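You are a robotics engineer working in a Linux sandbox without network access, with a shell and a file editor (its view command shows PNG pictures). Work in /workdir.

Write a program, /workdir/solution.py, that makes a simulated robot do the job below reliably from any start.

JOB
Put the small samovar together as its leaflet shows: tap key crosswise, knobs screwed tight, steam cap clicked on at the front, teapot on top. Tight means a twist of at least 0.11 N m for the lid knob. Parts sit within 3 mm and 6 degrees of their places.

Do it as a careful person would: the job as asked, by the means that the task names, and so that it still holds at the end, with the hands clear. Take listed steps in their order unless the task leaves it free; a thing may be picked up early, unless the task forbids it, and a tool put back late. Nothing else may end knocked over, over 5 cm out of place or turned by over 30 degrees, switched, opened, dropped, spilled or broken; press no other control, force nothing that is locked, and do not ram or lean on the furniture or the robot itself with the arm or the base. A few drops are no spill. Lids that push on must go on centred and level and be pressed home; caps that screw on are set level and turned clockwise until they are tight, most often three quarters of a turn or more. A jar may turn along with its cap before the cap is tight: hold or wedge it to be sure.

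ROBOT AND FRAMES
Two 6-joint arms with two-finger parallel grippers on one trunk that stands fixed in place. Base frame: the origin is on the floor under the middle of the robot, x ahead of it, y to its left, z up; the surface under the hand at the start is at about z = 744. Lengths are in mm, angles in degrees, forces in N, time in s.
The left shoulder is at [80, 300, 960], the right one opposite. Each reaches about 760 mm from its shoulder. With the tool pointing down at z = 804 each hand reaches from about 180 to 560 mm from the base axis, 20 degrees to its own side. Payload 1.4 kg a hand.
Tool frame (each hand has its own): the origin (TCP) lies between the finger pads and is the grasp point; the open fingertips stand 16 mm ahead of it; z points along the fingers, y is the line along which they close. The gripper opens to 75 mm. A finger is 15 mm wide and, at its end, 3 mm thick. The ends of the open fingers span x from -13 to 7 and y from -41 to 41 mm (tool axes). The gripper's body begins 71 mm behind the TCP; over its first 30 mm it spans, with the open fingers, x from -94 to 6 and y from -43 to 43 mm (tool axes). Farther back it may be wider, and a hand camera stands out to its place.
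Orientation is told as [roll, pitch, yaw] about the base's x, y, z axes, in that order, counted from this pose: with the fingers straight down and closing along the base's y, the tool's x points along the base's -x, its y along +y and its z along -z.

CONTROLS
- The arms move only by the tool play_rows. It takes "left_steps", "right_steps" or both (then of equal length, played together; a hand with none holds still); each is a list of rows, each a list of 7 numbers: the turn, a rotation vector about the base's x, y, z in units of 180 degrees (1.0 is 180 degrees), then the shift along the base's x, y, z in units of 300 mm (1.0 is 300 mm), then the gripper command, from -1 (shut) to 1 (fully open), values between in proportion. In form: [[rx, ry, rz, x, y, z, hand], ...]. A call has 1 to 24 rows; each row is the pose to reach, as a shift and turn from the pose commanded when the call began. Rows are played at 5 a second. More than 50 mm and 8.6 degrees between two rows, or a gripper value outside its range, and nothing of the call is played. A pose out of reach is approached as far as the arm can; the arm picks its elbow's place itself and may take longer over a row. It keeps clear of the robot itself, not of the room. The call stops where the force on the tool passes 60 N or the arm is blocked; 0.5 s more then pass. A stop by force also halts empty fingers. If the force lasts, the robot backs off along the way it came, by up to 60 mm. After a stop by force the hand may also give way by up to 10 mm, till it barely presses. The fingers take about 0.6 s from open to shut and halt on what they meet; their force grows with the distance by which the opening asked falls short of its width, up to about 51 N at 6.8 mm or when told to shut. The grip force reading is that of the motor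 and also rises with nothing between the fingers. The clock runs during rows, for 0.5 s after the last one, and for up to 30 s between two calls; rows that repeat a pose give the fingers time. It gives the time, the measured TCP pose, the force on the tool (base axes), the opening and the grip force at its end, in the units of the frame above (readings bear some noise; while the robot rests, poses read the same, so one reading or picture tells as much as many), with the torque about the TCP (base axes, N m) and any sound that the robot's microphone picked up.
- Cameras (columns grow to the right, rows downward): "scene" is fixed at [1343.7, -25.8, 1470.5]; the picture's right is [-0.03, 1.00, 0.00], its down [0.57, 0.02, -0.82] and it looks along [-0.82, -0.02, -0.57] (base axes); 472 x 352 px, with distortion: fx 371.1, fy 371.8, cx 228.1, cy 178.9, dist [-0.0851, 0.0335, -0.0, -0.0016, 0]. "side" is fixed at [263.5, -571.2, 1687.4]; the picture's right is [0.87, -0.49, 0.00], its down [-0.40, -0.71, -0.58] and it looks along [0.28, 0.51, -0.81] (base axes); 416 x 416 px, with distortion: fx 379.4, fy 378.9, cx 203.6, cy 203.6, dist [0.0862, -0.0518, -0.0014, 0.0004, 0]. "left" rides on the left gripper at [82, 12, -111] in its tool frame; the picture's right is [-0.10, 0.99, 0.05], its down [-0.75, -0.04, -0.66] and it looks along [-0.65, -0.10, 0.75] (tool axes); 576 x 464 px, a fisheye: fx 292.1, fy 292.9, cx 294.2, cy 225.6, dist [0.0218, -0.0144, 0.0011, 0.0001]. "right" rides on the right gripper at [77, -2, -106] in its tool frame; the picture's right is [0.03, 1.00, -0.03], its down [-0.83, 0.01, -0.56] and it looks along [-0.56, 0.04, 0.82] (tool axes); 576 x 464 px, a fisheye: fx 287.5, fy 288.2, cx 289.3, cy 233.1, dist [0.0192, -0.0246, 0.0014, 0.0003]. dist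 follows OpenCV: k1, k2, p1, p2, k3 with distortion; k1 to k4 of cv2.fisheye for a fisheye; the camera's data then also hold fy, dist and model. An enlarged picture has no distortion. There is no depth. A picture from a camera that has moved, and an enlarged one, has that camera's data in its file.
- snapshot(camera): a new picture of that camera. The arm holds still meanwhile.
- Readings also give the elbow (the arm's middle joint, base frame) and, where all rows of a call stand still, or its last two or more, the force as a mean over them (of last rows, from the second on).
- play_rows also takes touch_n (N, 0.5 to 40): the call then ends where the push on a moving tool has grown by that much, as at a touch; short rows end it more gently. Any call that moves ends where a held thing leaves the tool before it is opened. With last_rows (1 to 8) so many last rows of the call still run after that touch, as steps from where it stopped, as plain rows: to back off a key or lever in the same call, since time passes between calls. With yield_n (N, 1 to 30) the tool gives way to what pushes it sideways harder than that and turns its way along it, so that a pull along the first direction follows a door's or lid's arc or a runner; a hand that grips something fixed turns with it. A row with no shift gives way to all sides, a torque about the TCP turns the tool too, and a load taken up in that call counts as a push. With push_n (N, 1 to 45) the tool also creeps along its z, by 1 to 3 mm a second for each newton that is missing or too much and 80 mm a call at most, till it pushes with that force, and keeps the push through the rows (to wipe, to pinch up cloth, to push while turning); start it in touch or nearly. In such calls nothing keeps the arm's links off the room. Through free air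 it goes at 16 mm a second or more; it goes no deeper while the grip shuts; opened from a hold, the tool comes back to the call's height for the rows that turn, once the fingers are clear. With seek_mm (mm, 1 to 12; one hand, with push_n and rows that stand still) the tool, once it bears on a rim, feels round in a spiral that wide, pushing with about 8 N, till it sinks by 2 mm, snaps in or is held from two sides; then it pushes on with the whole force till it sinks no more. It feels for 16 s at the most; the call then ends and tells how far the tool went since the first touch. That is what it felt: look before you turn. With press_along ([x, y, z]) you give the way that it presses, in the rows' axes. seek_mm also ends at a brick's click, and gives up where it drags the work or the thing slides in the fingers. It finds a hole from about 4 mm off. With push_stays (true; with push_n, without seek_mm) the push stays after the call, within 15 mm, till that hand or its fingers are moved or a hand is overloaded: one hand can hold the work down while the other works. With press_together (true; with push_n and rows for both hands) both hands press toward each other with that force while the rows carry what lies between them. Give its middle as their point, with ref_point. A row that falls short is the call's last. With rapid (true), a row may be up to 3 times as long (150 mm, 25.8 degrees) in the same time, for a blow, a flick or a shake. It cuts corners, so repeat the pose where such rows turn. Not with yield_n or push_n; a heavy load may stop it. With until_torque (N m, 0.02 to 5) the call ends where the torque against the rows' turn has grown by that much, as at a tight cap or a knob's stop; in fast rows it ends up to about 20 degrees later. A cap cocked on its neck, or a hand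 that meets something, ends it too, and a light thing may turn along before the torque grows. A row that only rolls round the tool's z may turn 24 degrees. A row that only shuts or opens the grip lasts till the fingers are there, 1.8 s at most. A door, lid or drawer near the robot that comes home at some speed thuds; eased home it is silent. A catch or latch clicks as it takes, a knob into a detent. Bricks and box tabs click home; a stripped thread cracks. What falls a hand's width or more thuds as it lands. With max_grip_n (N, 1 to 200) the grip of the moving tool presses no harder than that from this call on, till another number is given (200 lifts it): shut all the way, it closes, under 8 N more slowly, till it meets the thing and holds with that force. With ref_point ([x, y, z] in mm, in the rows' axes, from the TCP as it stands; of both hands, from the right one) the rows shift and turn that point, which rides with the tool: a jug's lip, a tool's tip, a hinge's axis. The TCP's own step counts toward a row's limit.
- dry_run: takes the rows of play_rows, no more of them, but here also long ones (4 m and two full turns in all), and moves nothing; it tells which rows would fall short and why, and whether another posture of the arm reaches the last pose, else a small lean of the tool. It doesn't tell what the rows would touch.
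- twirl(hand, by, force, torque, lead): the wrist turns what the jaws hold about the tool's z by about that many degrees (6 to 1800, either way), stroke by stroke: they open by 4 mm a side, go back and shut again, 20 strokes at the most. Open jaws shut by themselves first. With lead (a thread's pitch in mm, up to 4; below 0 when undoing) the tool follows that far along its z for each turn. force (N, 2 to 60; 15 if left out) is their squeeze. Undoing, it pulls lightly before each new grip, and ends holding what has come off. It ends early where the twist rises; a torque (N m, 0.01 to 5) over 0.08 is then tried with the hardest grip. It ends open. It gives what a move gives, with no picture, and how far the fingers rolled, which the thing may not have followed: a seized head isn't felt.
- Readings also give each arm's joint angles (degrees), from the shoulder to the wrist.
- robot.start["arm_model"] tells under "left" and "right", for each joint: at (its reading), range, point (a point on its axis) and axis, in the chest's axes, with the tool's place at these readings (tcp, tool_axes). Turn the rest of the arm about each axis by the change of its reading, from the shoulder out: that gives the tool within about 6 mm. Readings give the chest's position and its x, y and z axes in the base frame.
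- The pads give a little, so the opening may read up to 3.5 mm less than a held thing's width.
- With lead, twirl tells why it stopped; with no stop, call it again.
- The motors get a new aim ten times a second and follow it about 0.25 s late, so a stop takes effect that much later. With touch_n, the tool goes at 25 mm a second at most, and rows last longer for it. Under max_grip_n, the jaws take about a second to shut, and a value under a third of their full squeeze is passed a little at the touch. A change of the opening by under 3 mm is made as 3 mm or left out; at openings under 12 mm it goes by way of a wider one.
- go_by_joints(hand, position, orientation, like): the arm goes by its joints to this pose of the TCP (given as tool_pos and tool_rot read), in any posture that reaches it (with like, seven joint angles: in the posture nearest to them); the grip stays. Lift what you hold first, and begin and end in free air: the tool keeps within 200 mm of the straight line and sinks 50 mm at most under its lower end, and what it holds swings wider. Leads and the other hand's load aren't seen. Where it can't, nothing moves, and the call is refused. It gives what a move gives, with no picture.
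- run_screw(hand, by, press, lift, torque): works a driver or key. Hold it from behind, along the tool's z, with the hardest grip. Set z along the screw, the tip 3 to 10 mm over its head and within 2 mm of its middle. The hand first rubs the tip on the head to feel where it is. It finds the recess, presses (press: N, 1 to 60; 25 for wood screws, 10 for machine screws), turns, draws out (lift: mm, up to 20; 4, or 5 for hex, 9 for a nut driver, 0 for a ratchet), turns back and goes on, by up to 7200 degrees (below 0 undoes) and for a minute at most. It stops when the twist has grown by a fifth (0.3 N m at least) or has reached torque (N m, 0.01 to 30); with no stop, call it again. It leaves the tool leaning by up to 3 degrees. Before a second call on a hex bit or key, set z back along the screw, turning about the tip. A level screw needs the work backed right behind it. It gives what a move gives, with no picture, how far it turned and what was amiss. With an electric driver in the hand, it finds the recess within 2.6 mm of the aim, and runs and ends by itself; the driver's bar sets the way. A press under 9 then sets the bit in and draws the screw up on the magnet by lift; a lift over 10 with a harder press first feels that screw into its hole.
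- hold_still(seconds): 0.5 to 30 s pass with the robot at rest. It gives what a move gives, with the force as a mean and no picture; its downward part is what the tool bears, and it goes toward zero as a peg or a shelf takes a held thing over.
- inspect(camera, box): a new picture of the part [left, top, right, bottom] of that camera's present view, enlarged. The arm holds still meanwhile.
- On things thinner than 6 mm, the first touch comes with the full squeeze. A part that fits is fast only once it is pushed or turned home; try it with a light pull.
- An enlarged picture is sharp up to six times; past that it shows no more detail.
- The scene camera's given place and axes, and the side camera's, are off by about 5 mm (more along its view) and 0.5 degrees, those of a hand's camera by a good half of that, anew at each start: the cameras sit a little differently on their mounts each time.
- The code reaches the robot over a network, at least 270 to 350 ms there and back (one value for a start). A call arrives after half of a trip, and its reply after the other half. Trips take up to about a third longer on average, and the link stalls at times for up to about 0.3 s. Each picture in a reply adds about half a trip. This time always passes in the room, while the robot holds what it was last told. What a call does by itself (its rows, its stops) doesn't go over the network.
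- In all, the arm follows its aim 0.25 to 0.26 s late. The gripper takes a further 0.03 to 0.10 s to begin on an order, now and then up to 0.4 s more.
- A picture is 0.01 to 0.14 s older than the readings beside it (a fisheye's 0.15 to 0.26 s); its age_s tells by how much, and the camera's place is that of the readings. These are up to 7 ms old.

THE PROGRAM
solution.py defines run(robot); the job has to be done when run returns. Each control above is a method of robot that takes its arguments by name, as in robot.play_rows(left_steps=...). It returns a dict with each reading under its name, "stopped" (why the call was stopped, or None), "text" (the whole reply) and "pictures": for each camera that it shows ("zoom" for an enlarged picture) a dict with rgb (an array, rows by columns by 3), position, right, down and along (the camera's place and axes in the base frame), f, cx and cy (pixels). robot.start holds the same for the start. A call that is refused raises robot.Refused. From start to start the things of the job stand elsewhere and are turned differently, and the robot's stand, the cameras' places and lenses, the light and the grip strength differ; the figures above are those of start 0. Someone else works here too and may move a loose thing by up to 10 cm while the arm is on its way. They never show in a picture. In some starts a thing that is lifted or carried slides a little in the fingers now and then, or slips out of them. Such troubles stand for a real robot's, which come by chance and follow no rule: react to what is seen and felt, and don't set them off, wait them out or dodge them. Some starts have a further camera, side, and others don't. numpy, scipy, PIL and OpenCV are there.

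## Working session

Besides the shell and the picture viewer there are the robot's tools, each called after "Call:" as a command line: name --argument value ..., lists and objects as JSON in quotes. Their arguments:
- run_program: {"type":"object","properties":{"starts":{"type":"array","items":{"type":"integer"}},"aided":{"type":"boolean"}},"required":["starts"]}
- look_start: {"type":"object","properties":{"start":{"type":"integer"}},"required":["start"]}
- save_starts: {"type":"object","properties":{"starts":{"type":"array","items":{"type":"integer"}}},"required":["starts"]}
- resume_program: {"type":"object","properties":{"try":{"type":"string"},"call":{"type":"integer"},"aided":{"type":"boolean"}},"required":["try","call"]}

Start 0 reads:
time_s: 0.0
left_tool_pos: [397.7, 298.2, 883.6]
left_tool_rot: [-0.3, 0.0, -0.5]
left_force: [0.1, -0.3, 0.2]
left_moment: [0.01, -0.03, 0.02]
left_opening: 75.0
left_grip_force: 0.1
left_joint angles: [0.2, 27.0, 0.0, 93.2, 59.8, 89.7, -0.3]
left_elbow: [200.0, 299.0, 1195.0]
right_tool_pos: [397.1, -299.6, 882.3]
right_tool_rot: [-0.2, 0.3, 0.4]
right_force: [-0.5, -0.1, 0.6]
right_moment: [-0.02, -0.02, -0.02]
right_opening: 75.0
right_grip_force: 0.0
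right_joint angles: [0.2, 27.2, 0.0, 93.2, 59.9, 90.2, -0.1]
right_elbow: [200.9, -299.1, 1194.9]
chest position: [-0.1, -0.1, 960.1]
chest axes: [[1.0, 0.0, 0.0], [0.0, 1.0, 0.0], [0.0, 0.0, 1.0]]
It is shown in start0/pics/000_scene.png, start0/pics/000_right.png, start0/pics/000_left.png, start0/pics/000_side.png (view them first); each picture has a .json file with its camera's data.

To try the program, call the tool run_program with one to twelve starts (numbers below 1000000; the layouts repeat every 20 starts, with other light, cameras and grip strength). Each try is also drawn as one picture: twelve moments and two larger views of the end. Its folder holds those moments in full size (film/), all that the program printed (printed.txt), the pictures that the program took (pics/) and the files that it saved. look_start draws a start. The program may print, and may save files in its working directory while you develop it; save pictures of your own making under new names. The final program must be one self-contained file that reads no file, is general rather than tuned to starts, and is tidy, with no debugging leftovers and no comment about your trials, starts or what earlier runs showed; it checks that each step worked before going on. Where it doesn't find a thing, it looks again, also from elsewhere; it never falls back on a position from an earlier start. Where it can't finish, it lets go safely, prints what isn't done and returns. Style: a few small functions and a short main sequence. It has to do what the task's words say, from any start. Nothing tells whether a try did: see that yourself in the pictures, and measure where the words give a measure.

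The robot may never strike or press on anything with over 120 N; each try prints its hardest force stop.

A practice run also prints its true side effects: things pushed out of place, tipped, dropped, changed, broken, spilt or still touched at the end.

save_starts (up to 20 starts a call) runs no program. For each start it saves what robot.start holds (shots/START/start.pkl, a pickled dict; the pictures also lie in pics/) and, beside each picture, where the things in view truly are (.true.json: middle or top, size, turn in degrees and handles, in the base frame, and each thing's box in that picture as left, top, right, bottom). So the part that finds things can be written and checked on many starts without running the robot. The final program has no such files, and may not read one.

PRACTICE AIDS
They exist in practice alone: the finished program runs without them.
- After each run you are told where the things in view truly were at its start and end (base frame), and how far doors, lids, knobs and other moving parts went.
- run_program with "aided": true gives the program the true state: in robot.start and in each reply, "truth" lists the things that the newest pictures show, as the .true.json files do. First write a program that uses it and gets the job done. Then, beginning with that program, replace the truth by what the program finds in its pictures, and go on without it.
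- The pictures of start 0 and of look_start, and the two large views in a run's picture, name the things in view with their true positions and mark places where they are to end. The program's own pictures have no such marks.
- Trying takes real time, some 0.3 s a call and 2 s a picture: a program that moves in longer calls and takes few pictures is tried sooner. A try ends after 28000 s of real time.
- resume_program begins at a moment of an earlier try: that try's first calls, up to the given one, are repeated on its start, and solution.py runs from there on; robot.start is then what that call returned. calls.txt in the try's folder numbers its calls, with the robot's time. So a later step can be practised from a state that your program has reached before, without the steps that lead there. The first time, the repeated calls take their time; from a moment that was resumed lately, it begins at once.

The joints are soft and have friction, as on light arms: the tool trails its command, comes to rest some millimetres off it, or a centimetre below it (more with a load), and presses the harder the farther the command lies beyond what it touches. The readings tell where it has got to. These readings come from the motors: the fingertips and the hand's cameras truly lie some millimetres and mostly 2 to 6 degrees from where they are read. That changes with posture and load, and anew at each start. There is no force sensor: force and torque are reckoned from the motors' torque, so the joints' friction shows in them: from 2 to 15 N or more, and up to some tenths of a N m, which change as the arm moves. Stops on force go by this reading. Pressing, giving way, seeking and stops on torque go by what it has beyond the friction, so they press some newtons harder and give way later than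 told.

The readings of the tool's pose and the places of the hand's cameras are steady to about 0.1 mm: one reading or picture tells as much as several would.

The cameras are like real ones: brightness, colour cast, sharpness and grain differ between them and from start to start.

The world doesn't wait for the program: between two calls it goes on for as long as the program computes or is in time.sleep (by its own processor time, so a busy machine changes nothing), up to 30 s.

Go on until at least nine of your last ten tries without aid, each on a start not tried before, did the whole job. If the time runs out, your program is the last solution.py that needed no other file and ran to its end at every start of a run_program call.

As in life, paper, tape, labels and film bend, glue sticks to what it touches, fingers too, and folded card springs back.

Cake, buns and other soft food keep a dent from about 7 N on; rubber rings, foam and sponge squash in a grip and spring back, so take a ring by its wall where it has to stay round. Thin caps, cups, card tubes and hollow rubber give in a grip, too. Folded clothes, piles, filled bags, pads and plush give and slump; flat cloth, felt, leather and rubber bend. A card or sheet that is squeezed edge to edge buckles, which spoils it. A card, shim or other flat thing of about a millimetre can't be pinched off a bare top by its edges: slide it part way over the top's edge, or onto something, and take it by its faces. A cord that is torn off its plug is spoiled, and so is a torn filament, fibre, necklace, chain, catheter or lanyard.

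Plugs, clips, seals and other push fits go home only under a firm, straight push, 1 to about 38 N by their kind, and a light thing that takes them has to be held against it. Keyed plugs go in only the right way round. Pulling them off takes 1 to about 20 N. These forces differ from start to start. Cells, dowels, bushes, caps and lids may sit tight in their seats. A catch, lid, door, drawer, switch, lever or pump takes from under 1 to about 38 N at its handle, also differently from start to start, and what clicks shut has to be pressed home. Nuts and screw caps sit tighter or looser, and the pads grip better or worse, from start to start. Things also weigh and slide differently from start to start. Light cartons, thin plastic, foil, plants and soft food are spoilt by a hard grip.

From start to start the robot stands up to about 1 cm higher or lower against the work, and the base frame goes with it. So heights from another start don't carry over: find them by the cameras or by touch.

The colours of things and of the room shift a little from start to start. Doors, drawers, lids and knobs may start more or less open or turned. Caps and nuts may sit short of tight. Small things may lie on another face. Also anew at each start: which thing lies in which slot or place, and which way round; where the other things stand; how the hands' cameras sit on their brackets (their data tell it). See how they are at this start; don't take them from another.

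```bash
cd /workdir; ls -laR . | head -50; cat start0/pics/*.json; nproc; free -g; python3 -V; pip list 2>/dev/null
```

```text
.:
total 16
drwxr-xr-x  4 agent agent 4096 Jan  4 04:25 .
drwxr-xr-x 22 root  root  4096 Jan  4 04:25 ..
drwxr-xr-x  2 agent agent 4096 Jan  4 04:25 pics
drwxr-xr-x  3 agent agent 4096 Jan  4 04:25 start0

./pics:
total 8
drwxr-xr-x 2 agent agent 4096 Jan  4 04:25 .
drwxr-xr-x 4 agent agent 4096 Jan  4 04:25 ..

./start0:
total 12
drwxr-xr-x 3 agent agent 4096 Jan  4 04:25 .
drwxr-xr-x 4 agent agent 4096 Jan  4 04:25 ..
drwxr-xr-x 2 agent agent 4096 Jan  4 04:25 pics

./start0/pics:
total 1300
drwxr-xr-x 2 agent agent   4096 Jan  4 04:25 .
drwxr-xr-x 3 agent agent   4096 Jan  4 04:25 ..
-rw-r--r-- 1 agent agent    273 Jan  1  1970 000_left.json
-rw-r--r-- 1 agent agent 368170 Jan  1  1970 000_left.png
-rw-r--r-- 1 agent agent    270 Jan  1  1970 000_right.json
-rw-r--r-- 1 agent agent 376431 Jan  1  1970 000_right.png
-rw-r--r-- 1 agent agent    273 Jan  1  1970 000_scene.json
-rw-r--r-- 1 agent agent 256180 Jan  1  1970 000_scene.png
-rw-r--r-- 1 agent agent    275 Jan  1  1970 000_side.json
-rw-r--r-- 1 agent agent 302570 Jan  1  1970 000_side.png
{"position": [315.4, 312.8, 994.2], "right": [0.1076, 0.9928, -0.0544], "down": [0.7487, -0.0449, 0.6614], "along": [0.6541, -0.1118, -0.7481], "f": 292.1, "cx": 294.2, "cy": 225.6, "fy": 292.9, "dist": [0.0218, -0.0144, 0.0011, 0.0001], "model": "fisheye", "age_s": 0.193}{"position": [320.8, -300.8, 988.0], "right": [-0.0359, 0.9989, 0.028], "down": [0.8279, 0.014, 0.5606], "along": [0.5597, 0.0434, -0.8276], "f": 287.5, "cx": 289.3, "cy": 233.1, "fy": 288.2, "dist": [0.0192, -0.0246, 0.0014, 0.0003], "model": "fisheye", "age_s": 0.256}{"position": [1343.7, -25.8, 1470.5], "right": [-0.0296, 0.9996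, 0.0], "down": [0.5741, 0.017, -0.8186], "along": [-0.8183, -0.0242, -0.5743], "f": 371.1, "cx": 228.1, "cy": 178.9, "fy": 371.8, "dist": [-0.0851, 0.0335, -0.0, -0.0016, 0], "model": "radial", "age_s": 0.049}{"position": [263.5, -571.2, 1687.4], "right": [0.8731, -0.4875, 0.0], "down": [-0.3963, -0.7097, -0.5825], "along": [0.284, 0.5086, -0.8128], "f": 379.4, "cx": 203.6, "cy": 203.6, "fy": 378.9, "dist": [0.0862, -0.0518, -0.0014, 0.0004, 0], "model": "radial", "age_s": 0.027}2
               total        used        free      shared  buff/cache   available
Mem:               3           0           3           0           0           3
Swap:              0           0           0
Python 3.13.15
```

View /workdir/start0/pics/000_scene.png

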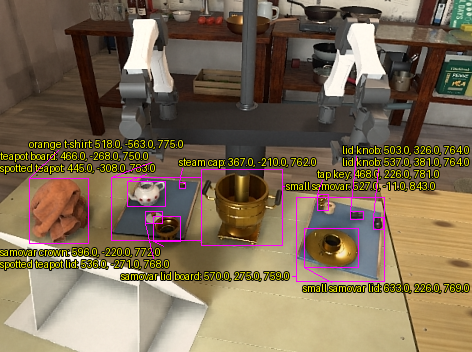

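View /workdir/start0/pics/000_right.png

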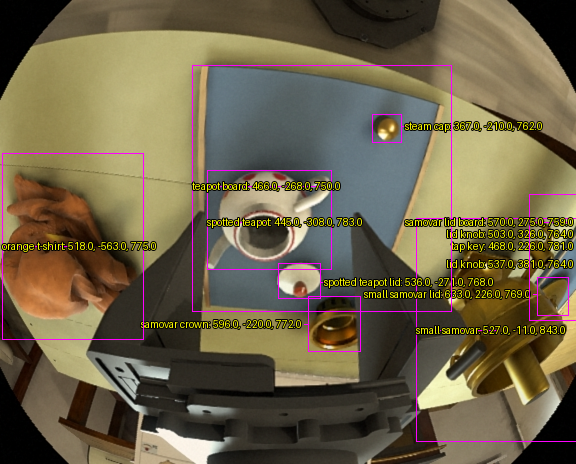

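View /workdir/start0/pics/000_left.png

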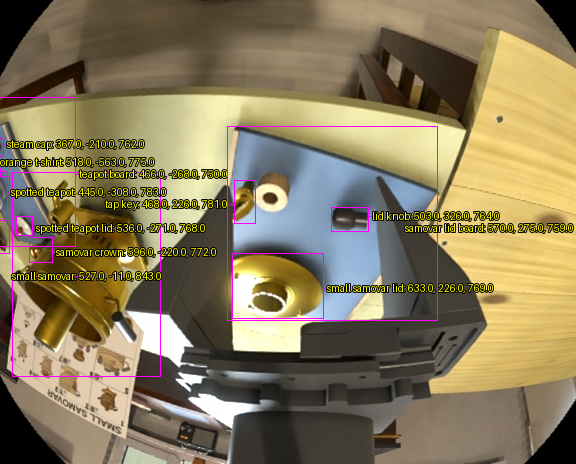

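View /workdir/start0/pics/000_side.png

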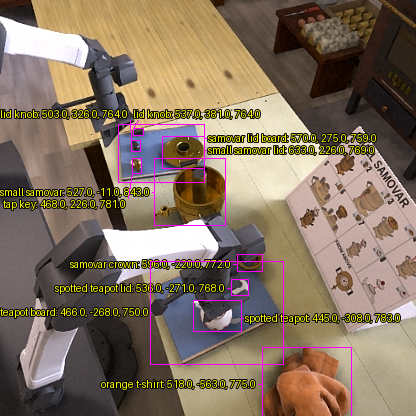

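Call:
save_starts --starts '[0,1,2,3,4,5,6,7,8,9,10,11,12,13,14,15,16,17,18,19]'

```text
shots/0: start.pkl, pics/000_scene.true.json, pics/000_right.true.json, pics/000_left.true.json, pics/000_side.true.json
shots/1: start.pkl, pics/000_scene.true.json, pics/000_right.true.json, pics/000_left.true.json, pics/000_side.true.json
shots/2: start.pkl, pics/000_scene.true.json, pics/000_right.true.json, pics/000_left.true.json, pics/000_side.true.json
shots/3: start.pkl, pics/000_scene.true.json, pics/000_right.true.json, pics/000_left.true.json, pics/000_side.true.json
shots/4: start.pkl, pics/000_scene.true.json, pics/000_right.true.json, pics/000_left.true.json, pics/000_side.true.json
shots/5: start.pkl, pics/000_scene.true.json, pics/000_right.true.json, pics/000_left.true.json, pics/000_side.true.json
shots/6: start.pkl, pics/000_scene.true.json, pics/000_right.true.json, pics/000_left.true.json, pics/000_side.true.json
shots/7: start.pkl, pics/000_scene.true.json, pics/000_right.true.json, pics/000_left.true.json, pics/000_side.true.json
shots/8: start.pkl, pics/000_scene.true.json, pics/000_right.true.json, pics/000_left.true.json, pics/000_side.true.json
shots/9: start.pkl, pics/000_scene.true.json, pics/000_right.true.json, pics/000_left.true.json, pics/000_side.true.json
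shots/10: start.pkl, pics/000_scene.true.json, pics/000_right.true.json, pics/000_left.true.json, pics/000_side.true.json
shots/11: start.pkl, pics/000_scene.true.json, pics/000_right.true.json, pics/000_left.true.json, pics/000_side.true.json
shots/12: start.pkl, pics/000_scene.true.json, pics/000_right.true.json, pics/000_left.true.json, pics/000_side.true.json
shots/13: start.pkl, pics/000_scene.true.json, pics/000_right.true.json, pics/000_left.true.json, pics/000_side.true.json
shots/14: start.pkl, pics/000_scene.true.json, pics/000_right.true.json, pics/000_left.true.json, pics/000_side.true.json
shots/15: start.pkl, pics/000_scene.true.json, pics/000_right.true.json, pics/000_left.true.json, pics/000_side.true.json
shots/16: start.pkl, pics/000_scene.true.json, pics/000_right.true.json, pics/000_left.true.json, pics/000_side.true.json
shots/17: start.pkl, pics/000_scene.true.json, pics/000_right.true.json, pics/000_left.true.json, pics/000_side.true.json
shots/18: start.pkl, pics/000_scene.true.json, pics/000_right.true.json, pics/000_left.true.json, pics/000_side.true.json
shots/19: start.pkl, pics/000_scene.true.json, pics/000_right.true.json, pics/000_left.true.json, pics/000_side.true.json
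```

```bash
cd /workdir; ls -R shots | head -40; ls pics | head; cat shots/0/*/*.true.json | head -300; python3 -c "
import numpy, scipy, cv2, PIL; print(numpy.__version__, scipy.__version__, cv2.__version__, PIL.__version__)
import pkgutil; print([m.name for m in pkgutil.iter_modules()][-120:])"; which gcc g++ cc
```

```text
shots:
0
1
10
11
12
13
14
15
16
17
18
19
2
3
4
5
6
7
8
9

shots/0:
pics
start.pkl

shots/0/pics:
000_left.json
000_left.png
000_left.true.json
000_right.json
000_right.png
000_right.true.json
000_scene.json
000_scene.png
000_scene.true.json
000_side.json
000_side.png
000_side.true.json

{"time_s": 0.0, "things": [{"name": "small samovar", "centre": [527.0, -11.0, 843.0], "size": [211.0, 205.0, 199.0], "yaw": -101.0, "tilt": 0, "foot_top_z": [744.0, 943.0], "box": [12, 172, 160, 376]}, {"name": "tap key", "centre": [468.0, 226.0, 781.0], "size": [32.0, 19.0, 58.0], "yaw": -64.0, "tilt": 0, "foot_top_z": [753.0, 810.0], "box": [234, 180, 255, 223]}, {"name": "small samovar lid", "centre": [633.0, 226.0, 769.0], "size": [141.0, 141.0, 32.0], "yaw": 46.0, "tilt": 0, "foot_top_z": [753.0, 785.0], "box": [232, 253, 323, 318]}, {"name": "samovar crown", "centre": [596.0, -220.0, 772.0], "size": [72.0, 72.0, 38.0], "yaw": 166.0, "tilt": 0, "foot_top_z": [753.0, 791.0], "box": [29, 237, 52, 262]}, {"name": "spotted teapot", "centre": [445.0, -308.0, 783.0], "size": [125.0, 78.0, 60.0], "yaw": 128.0, "tilt": 0, "foot_top_z": [753.0, 813.0], "box": [-30, 171, 7, 220]}, {"name": "spotted teapot lid", "centre": [536.0, -271.0, 768.0], "size": [47.0, 47.0, 30.0], "yaw": 12.0, "tilt": 0, "foot_top_z": [753.0, 783.0], "box": [16, 216, 32, 235]}, {"name": "lid knob", "centre": [537.0, 381.0, 764.0], "size": [23.0, 23.0, 35.0], "yaw": 166.0, "tilt": 90, "foot_top_z":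 [753.0, 776.0]}, {"name": "lid knob", "centre": [503.0, 326.0, 764.0], "size": [23.0, 23.0, 35.0], "yaw": 84.0, "tilt": 90, "foot_top_z": [753.0, 776.0], "box": [331, 207, 368, 231]}, {"name": "steam cap", "centre": [367.0, -210.0, 762.0], "size": [19.0, 19.0, 19.0], "yaw": 10.0, "tilt": 0, "foot_top_z": [753.0, 772.0], "box": [-12, 138, 3, 156]}, {"name": "teapot board", "centre": [466.0, -268.0, 750.0], "size": [210.0, 270.0, 12.0], "yaw": -94.0, "tilt": 0, "foot_top_z": [744.0, 756.0], "box": [-39, 97, 75, 246]}, {"name": "samovar lid board", "centre": [570.0, 275.0, 759.0], "size": [210.0, 270.0, 30.0], "yaw": -109.0, "tilt": 0, "foot_top_z": [744.0, 774.0], "box": [227, 126, 437, 320]}, {"name": "orange t-shirt", "centre": [518.0, -563.0, 775.0], "corners": [[410.0, -619.0, 747.0], [453.0, -656.0, 747.0], [642.0, -533.0, 752.0], [576.0, -472.0, 745.0]], "top_z": 855.0, "own_corners": [[512.0, -642.0, 745.0], [514.0, -569.0, 745.0], [623.0, -529.0, 745.0], [434.0, -606.0, 745.0]], "lies_open": 0.21, "neck": [553.0, -483.0, 749.0], "box": [-39, 176, 9, 253]}]}{"time_s": 0.0, "things": [{"name": "small samovar", "centre": [527.0, -11.0, 843.0], "size": [211.0, 205.0, 199.0], "yaw": -101.0, "tilt": 0, "foot_top_z": [744.0, 943.0], "box": [416, 218, 576, 441]}, {"name": "tap key", "centre": [468.0, 226.0, 781.0], "size": [32.0, 19.0, 58.0], "yaw": -64.0, "tilt": 0, "foot_top_z": [753.0, 810.0], "box": [579, 232, 602, 259]}, {"name": "small samovar lid", "centre": [633.0, 226.0, 769.0], "size": [141.0, 141.0, 32.0], "yaw": 46.0, "tilt": 0, "foot_top_z": [753.0, 785.0], "box": [537, 277, 568, 315]}, {"name": "samovar crown", "centre": [596.0, -220.0, 772.0], "size": [72.0, 72.0, 38.0], "yaw": 166.0, "tilt": 0, "foot_top_z": [753.0, 791.0], "box": [308, 296, 360, 351]}, {"name":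 "spotted teapot", "centre": [445.0, -308.0, 783.0], "size": [125.0, 78.0, 60.0], "yaw": 128.0, "tilt": 0, "foot_top_z": [753.0, 813.0], "box": [207, 170, 331, 269]}, {"name": "spotted teapot lid", "centre": [536.0, -271.0, 768.0], "size": [47.0, 47.0, 30.0], "yaw": 12.0, "tilt": 0, "foot_top_z": [753.0, 783.0], "box": [278, 263, 320, 298]}, {"name": "lid knob", "centre": [537.0, 381.0, 764.0], "size": [23.0, 23.0, 35.0], "yaw": 166.0, "tilt": 90, "foot_top_z": [753.0, 776.0], "box": [590, 257, 603, 275]}, {"name": "lid knob", "centre": [503.0, 326.0, 764.0], "size": [23.0, 23.0, 35.0], "yaw": 84.0, "tilt": 90, "foot_top_z": [753.0, 776.0], "box": [589, 251, 600, 260]}, {"name": "steam cap", "centre": [367.0, -210.0, 762.0], "size": [19.0, 19.0, 19.0], "yaw": 10.0, "tilt": 0, "foot_top_z": [753.0, 772.0], "box": [372, 114, 401, 142]}, {"name": "teapot board", "centre": [466.0, -268.0, 750.0], "size": [210.0, 270.0, 12.0], "yaw": -94.0, "tilt": 0, "foot_top_z": [744.0, 756.0], "box": [192, 65, 451, 311]}, {"name": "samovar lid board", "centre": [570.0, 275.0, 759.0], "size": [210.0, 270.0, 30.0], "yaw": -109.0, "tilt": 0, "foot_top_z": [744.0, 774.0], "box": [529, 194, 610, 320]}, {"name": "orange t-shirt", "centre": [518.0, -563.0, 775.0], "corners": [[410.0, -619.0, 747.0], [453.0, -656.0, 747.0], [642.0, -533.0, 752.0], [576.0, -472.0, 745.0]], "top_z": 855.0, "own_corners": [[512.0, -642.0, 745.0], [514.0, -569.0, 745.0], [623.0, -529.0, 745.0], [434.0, -606.0, 745.0]], "lies_open": 0.21, "neck": [553.0, -483.0, 749.0], "box": [2, 153, 143, 339]}]}{"time_s": 0.0, "things": [{"name": "small samovar", "centre": [527.0, -11.0, 843.0], "size": [211.0, 205.0, 199.0], "yaw": -101.0, "tilt": 0, "foot_top_z": [744.0, 943.0], "box": [201, 169, 282, 245]}, {"name": "tap key", "centre":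 [468.0, 226.0, 781.0], "size": [32.0, 19.0, 58.0], "yaw": -64.0, "tilt": 0, "foot_top_z": [753.0, 810.0], "box": [317, 194, 328, 210]}, {"name": "small samovar lid", "centre": [633.0, 226.0, 769.0], "size": [141.0, 141.0, 32.0], "yaw": 46.0, "tilt": 0, "foot_top_z": [753.0, 785.0], "box": [304, 228, 358, 267]}, {"name": "samovar crown", "centre": [596.0, -220.0, 772.0], "size": [72.0, 72.0, 38.0], "yaw": 166.0, "tilt": 0, "foot_top_z": [753.0, 791.0], "box": [153, 216, 180, 241]}, {"name": "spotted teapot", "centre": [445.0, -308.0, 783.0], "size": [125.0, 78.0, 60.0], "yaw": 128.0, "tilt": 0, "foot_top_z": [753.0, 813.0], "box": [127, 181, 165, 206]}, {"name": "spotted teapot lid", "centre": [536.0, -271.0, 768.0], "size": [47.0, 47.0, 30.0], "yaw": 12.0, "tilt": 0, "foot_top_z": [753.0, 783.0], "box": [145, 211, 162, 223]}, {"name": "lid knob", "centre": [537.0, 381.0, 764.0], "size": [23.0, 23.0, 35.0], "yaw": 166.0, "tilt": 90, "foot_top_z": [753.0, 776.0], "box": [373, 217, 383, 229]}, {"name": "lid knob", "centre": [503.0, 326.0, 764.0], "size": [23.0, 23.0, 35.0], "yaw": 84.0, "tilt": 90, "foot_top_z": [753.0, 776.0], "box": [350, 211, 363, 219]}, {"name": "steam cap", "centre": [367.0, -210.0, 762.0], "size": [19.0, 19.0, 19.0], "yaw": 10.0, "tilt": 0, "foot_top_z": [753.0, 772.0], "box": [179, 182, 185, 188]}, {"name": "teapot board", "centre": [466.0, -268.0, 750.0], "size": [210.0, 270.0, 12.0], "yaw": -94.0, "tilt": 0, "foot_top_z": [744.0, 756.0], "box": [111, 177, 201, 240]}, {"name": "samovar lid board", "centre": [570.0, 275.0, 759.0], "size": [210.0, 270.0, 30.0], "yaw": -109.0, "tilt": 0, "foot_top_z": [744.0, 774.0], "box": [296, 197, 384, 281]}, {"name": "orange t-shirt", "centre": [518.0, -563.0, 775.0], "corners": [[410.0, -619.0, 747.0], [453.0, -656.0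, 747.0], [642.0, -533.0, 752.0], [576.0, -472.0, 745.0]], "top_z": 855.0, "own_corners": [[512.0, -642.0, 745.0], [514.0, -569.0, 745.0], [623.0, -529.0, 745.0], [434.0, -606.0, 745.0]], "lies_open": 0.21, "neck": [553.0, -483.0, 749.0], "box": [29, 178, 88, 243]}]}{"time_s": 0.0, "things": [{"name": "small samovar", "centre": [527.0, -11.0, 843.0], "size": [211.0, 205.0, 199.0], "yaw": -101.0, "tilt": 0, "foot_top_z": [744.0, 943.0], "box": [154, 158, 225, 225]}, {"name": "tap key", "centre": [468.0, 226.0, 781.0], "size": [32.0, 19.0, 58.0], "yaw": -64.0, "tilt": 0, "foot_top_z": [753.0, 810.0], "box": [132, 158, 141, 173]}, {"name": "small samovar lid", "centre": [633.0, 226.0, 769.0], "size": [141.0, 141.0, 32.0], "yaw": 46.0, "tilt": 0, "foot_top_z": [753.0, 785.0], "box": [162, 136, 204, 168]}, {"name": "samovar crown", "centre": [596.0, -220.0, 772.0], "size": [72.0, 72.0, 38.0], "yaw": 166.0, "tilt": 0, "foot_top_z": [753.0, 791.0], "box": [237, 254, 262, 271]}, {"name": "spotted teapot", "centre": [445.0, -308.0, 783.0], "size": [125.0, 78.0, 60.0], "yaw": 128.0, "tilt": 0, "foot_top_z": [753.0, 813.0], "box": [193, 300, 241, 331]}, {"name": "spotted teapot lid", "centre": [536.0, -271.0, 768.0], "size": [47.0, 47.0, 30.0], "yaw": 12.0, "tilt": 0, "foot_top_z": [753.0, 783.0], "box": [231, 279, 248, 295]}, {"name": "lid knob", "centre": [537.0, 381.0, 764.0], "size": [23.0, 23.0, 35.0], "yaw": 166.0, "tilt": 90, "foot_top_z": [753.0, 776.0], "box": [133, 128, 143, 135]}, {"name": "lid knob", "centre": [503.0, 326.0, 764.0], "size": [23.0, 23.0, 35.0], "yaw": 84.0, "tilt": 90, "foot_top_z": [753.0, 776.0], "box": [131, 140, 140, 151]}, {"name": "steam cap", "centre": [367.0, -210.0, 762.0], "size": [19.0, 19.0, 19.0], "yaw": 10.0, "tilt": 0, "foot_top_z": [753.0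, 772.0]}, {"name": "teapot board", "centre": [466.0, -268.0, 750.0], "size": [210.0, 270.0, 12.0], "yaw": -94.0, "tilt": 0, "foot_top_z": [744.0, 756.0], "box": [150, 261, 283, 364]}, {"name": "samovar lid board", "centre": [570.0, 275.0, 759.0], "size": [210.0, 270.0, 30.0], "yaw": -109.0, "tilt": 0, "foot_top_z": [744.0, 774.0], "box": [118, 124, 204, 182]}, {"name": "orange t-shirt", "centre": [518.0, -563.0, 775.0], "corners": [[410.0, -619.0, 747.0], [453.0, -656.0, 747.0], [642.0, -533.0, 752.0], [576.0, -472.0, 745.0]], "top_z": 855.0, "own_corners": [[512.0, -642.0, 745.0], [514.0, -569.0, 745.0], [623.0, -529.0, 745.0], [434.0, -606.0, 745.0]], "lies_open": 0.21, "neck": [553.0, -483.0, 749.0], "box": [262, 347, 351, 419]}]}2.3.5 1.16.1 4.12.0 12.3.0
['textwrap', 'this', 'threading', 'timeit', 'tkinter', 'token', 'tokenize', 'tomllib', 'trace', 'traceback', 'tracemalloc', 'tty', 'turtle', 'turtledemo', 'types', 'typing', 'unittest', 'urllib', 'uuid', 'venv', 'warnings', 'wave', 'weakref', 'webbrowser', 'wsgiref', 'xml', 'xmlrpc', 'zipapp', 'zipfile', 'zipimport', 'zoneinfo', '_asyncio', '_bisect', '_blake2', '_bz2', '_codecs_cn', '_codecs_hk', '_codecs_iso2022', '_codecs_jp', '_codecs_kr', '_codecs_tw', '_contextvars', '_csv', '_ctypes', '_ctypes_test', '_curses', '_curses_panel', '_datetime', '_dbm', '_decimal', '_elementtree', '_gdbm', '_hashlib', '_heapq', '_interpchannels', '_interpqueues', '_interpreters', '_json', '_lsprof', '_lzma', '_md5', '_multibytecodec', '_multiprocessing', '_opcode', '_pickle', '_posixshmem', '_posixsubprocess', '_queue', '_random', '_sha1', '_sha2', '_sha3', '_socket', '_sqlite3', '_ssl', '_statistics', '_struct', '_testbuffer', '_testcapi', '_testclinic', '_testclinic_limited', '_testexternalinspection', '_testimportmultiple', '_testinternalcapi',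 '_testlimitedcapi', '_testmultiphase', '_testsinglephase', '_uuid', '_xxtestfuzz', '_zoneinfo', 'array', 'binascii', 'cmath', 'fcntl', 'grp', 'math', 'mmap', 'pyexpat', 'readline', 'resource', 'select', 'syslog', 'termios', 'unicodedata', 'xxlimited', 'xxlimited_35', 'xxsubtype', 'zlib', 'OpenGL', 'PIL', 'absl', 'etils', 'fsspec', 'glfw', 'importlib_resources', 'mujoco', 'numpy', 'scipy', 'typing_extensions', 'zipp']which: no gcc in (/usr/local/sbin:/usr/local/bin:/usr/sbin:/usr/bin:/sbin:/bin)
which: no g++ in (/usr/local/sbin:/usr/local/bin:/usr/sbin:/usr/bin:/sbin:/bin)
which: no cc in (/usr/local/sbin:/usr/local/bin:/usr/sbin:/usr/bin:/sbin:/bin)
```

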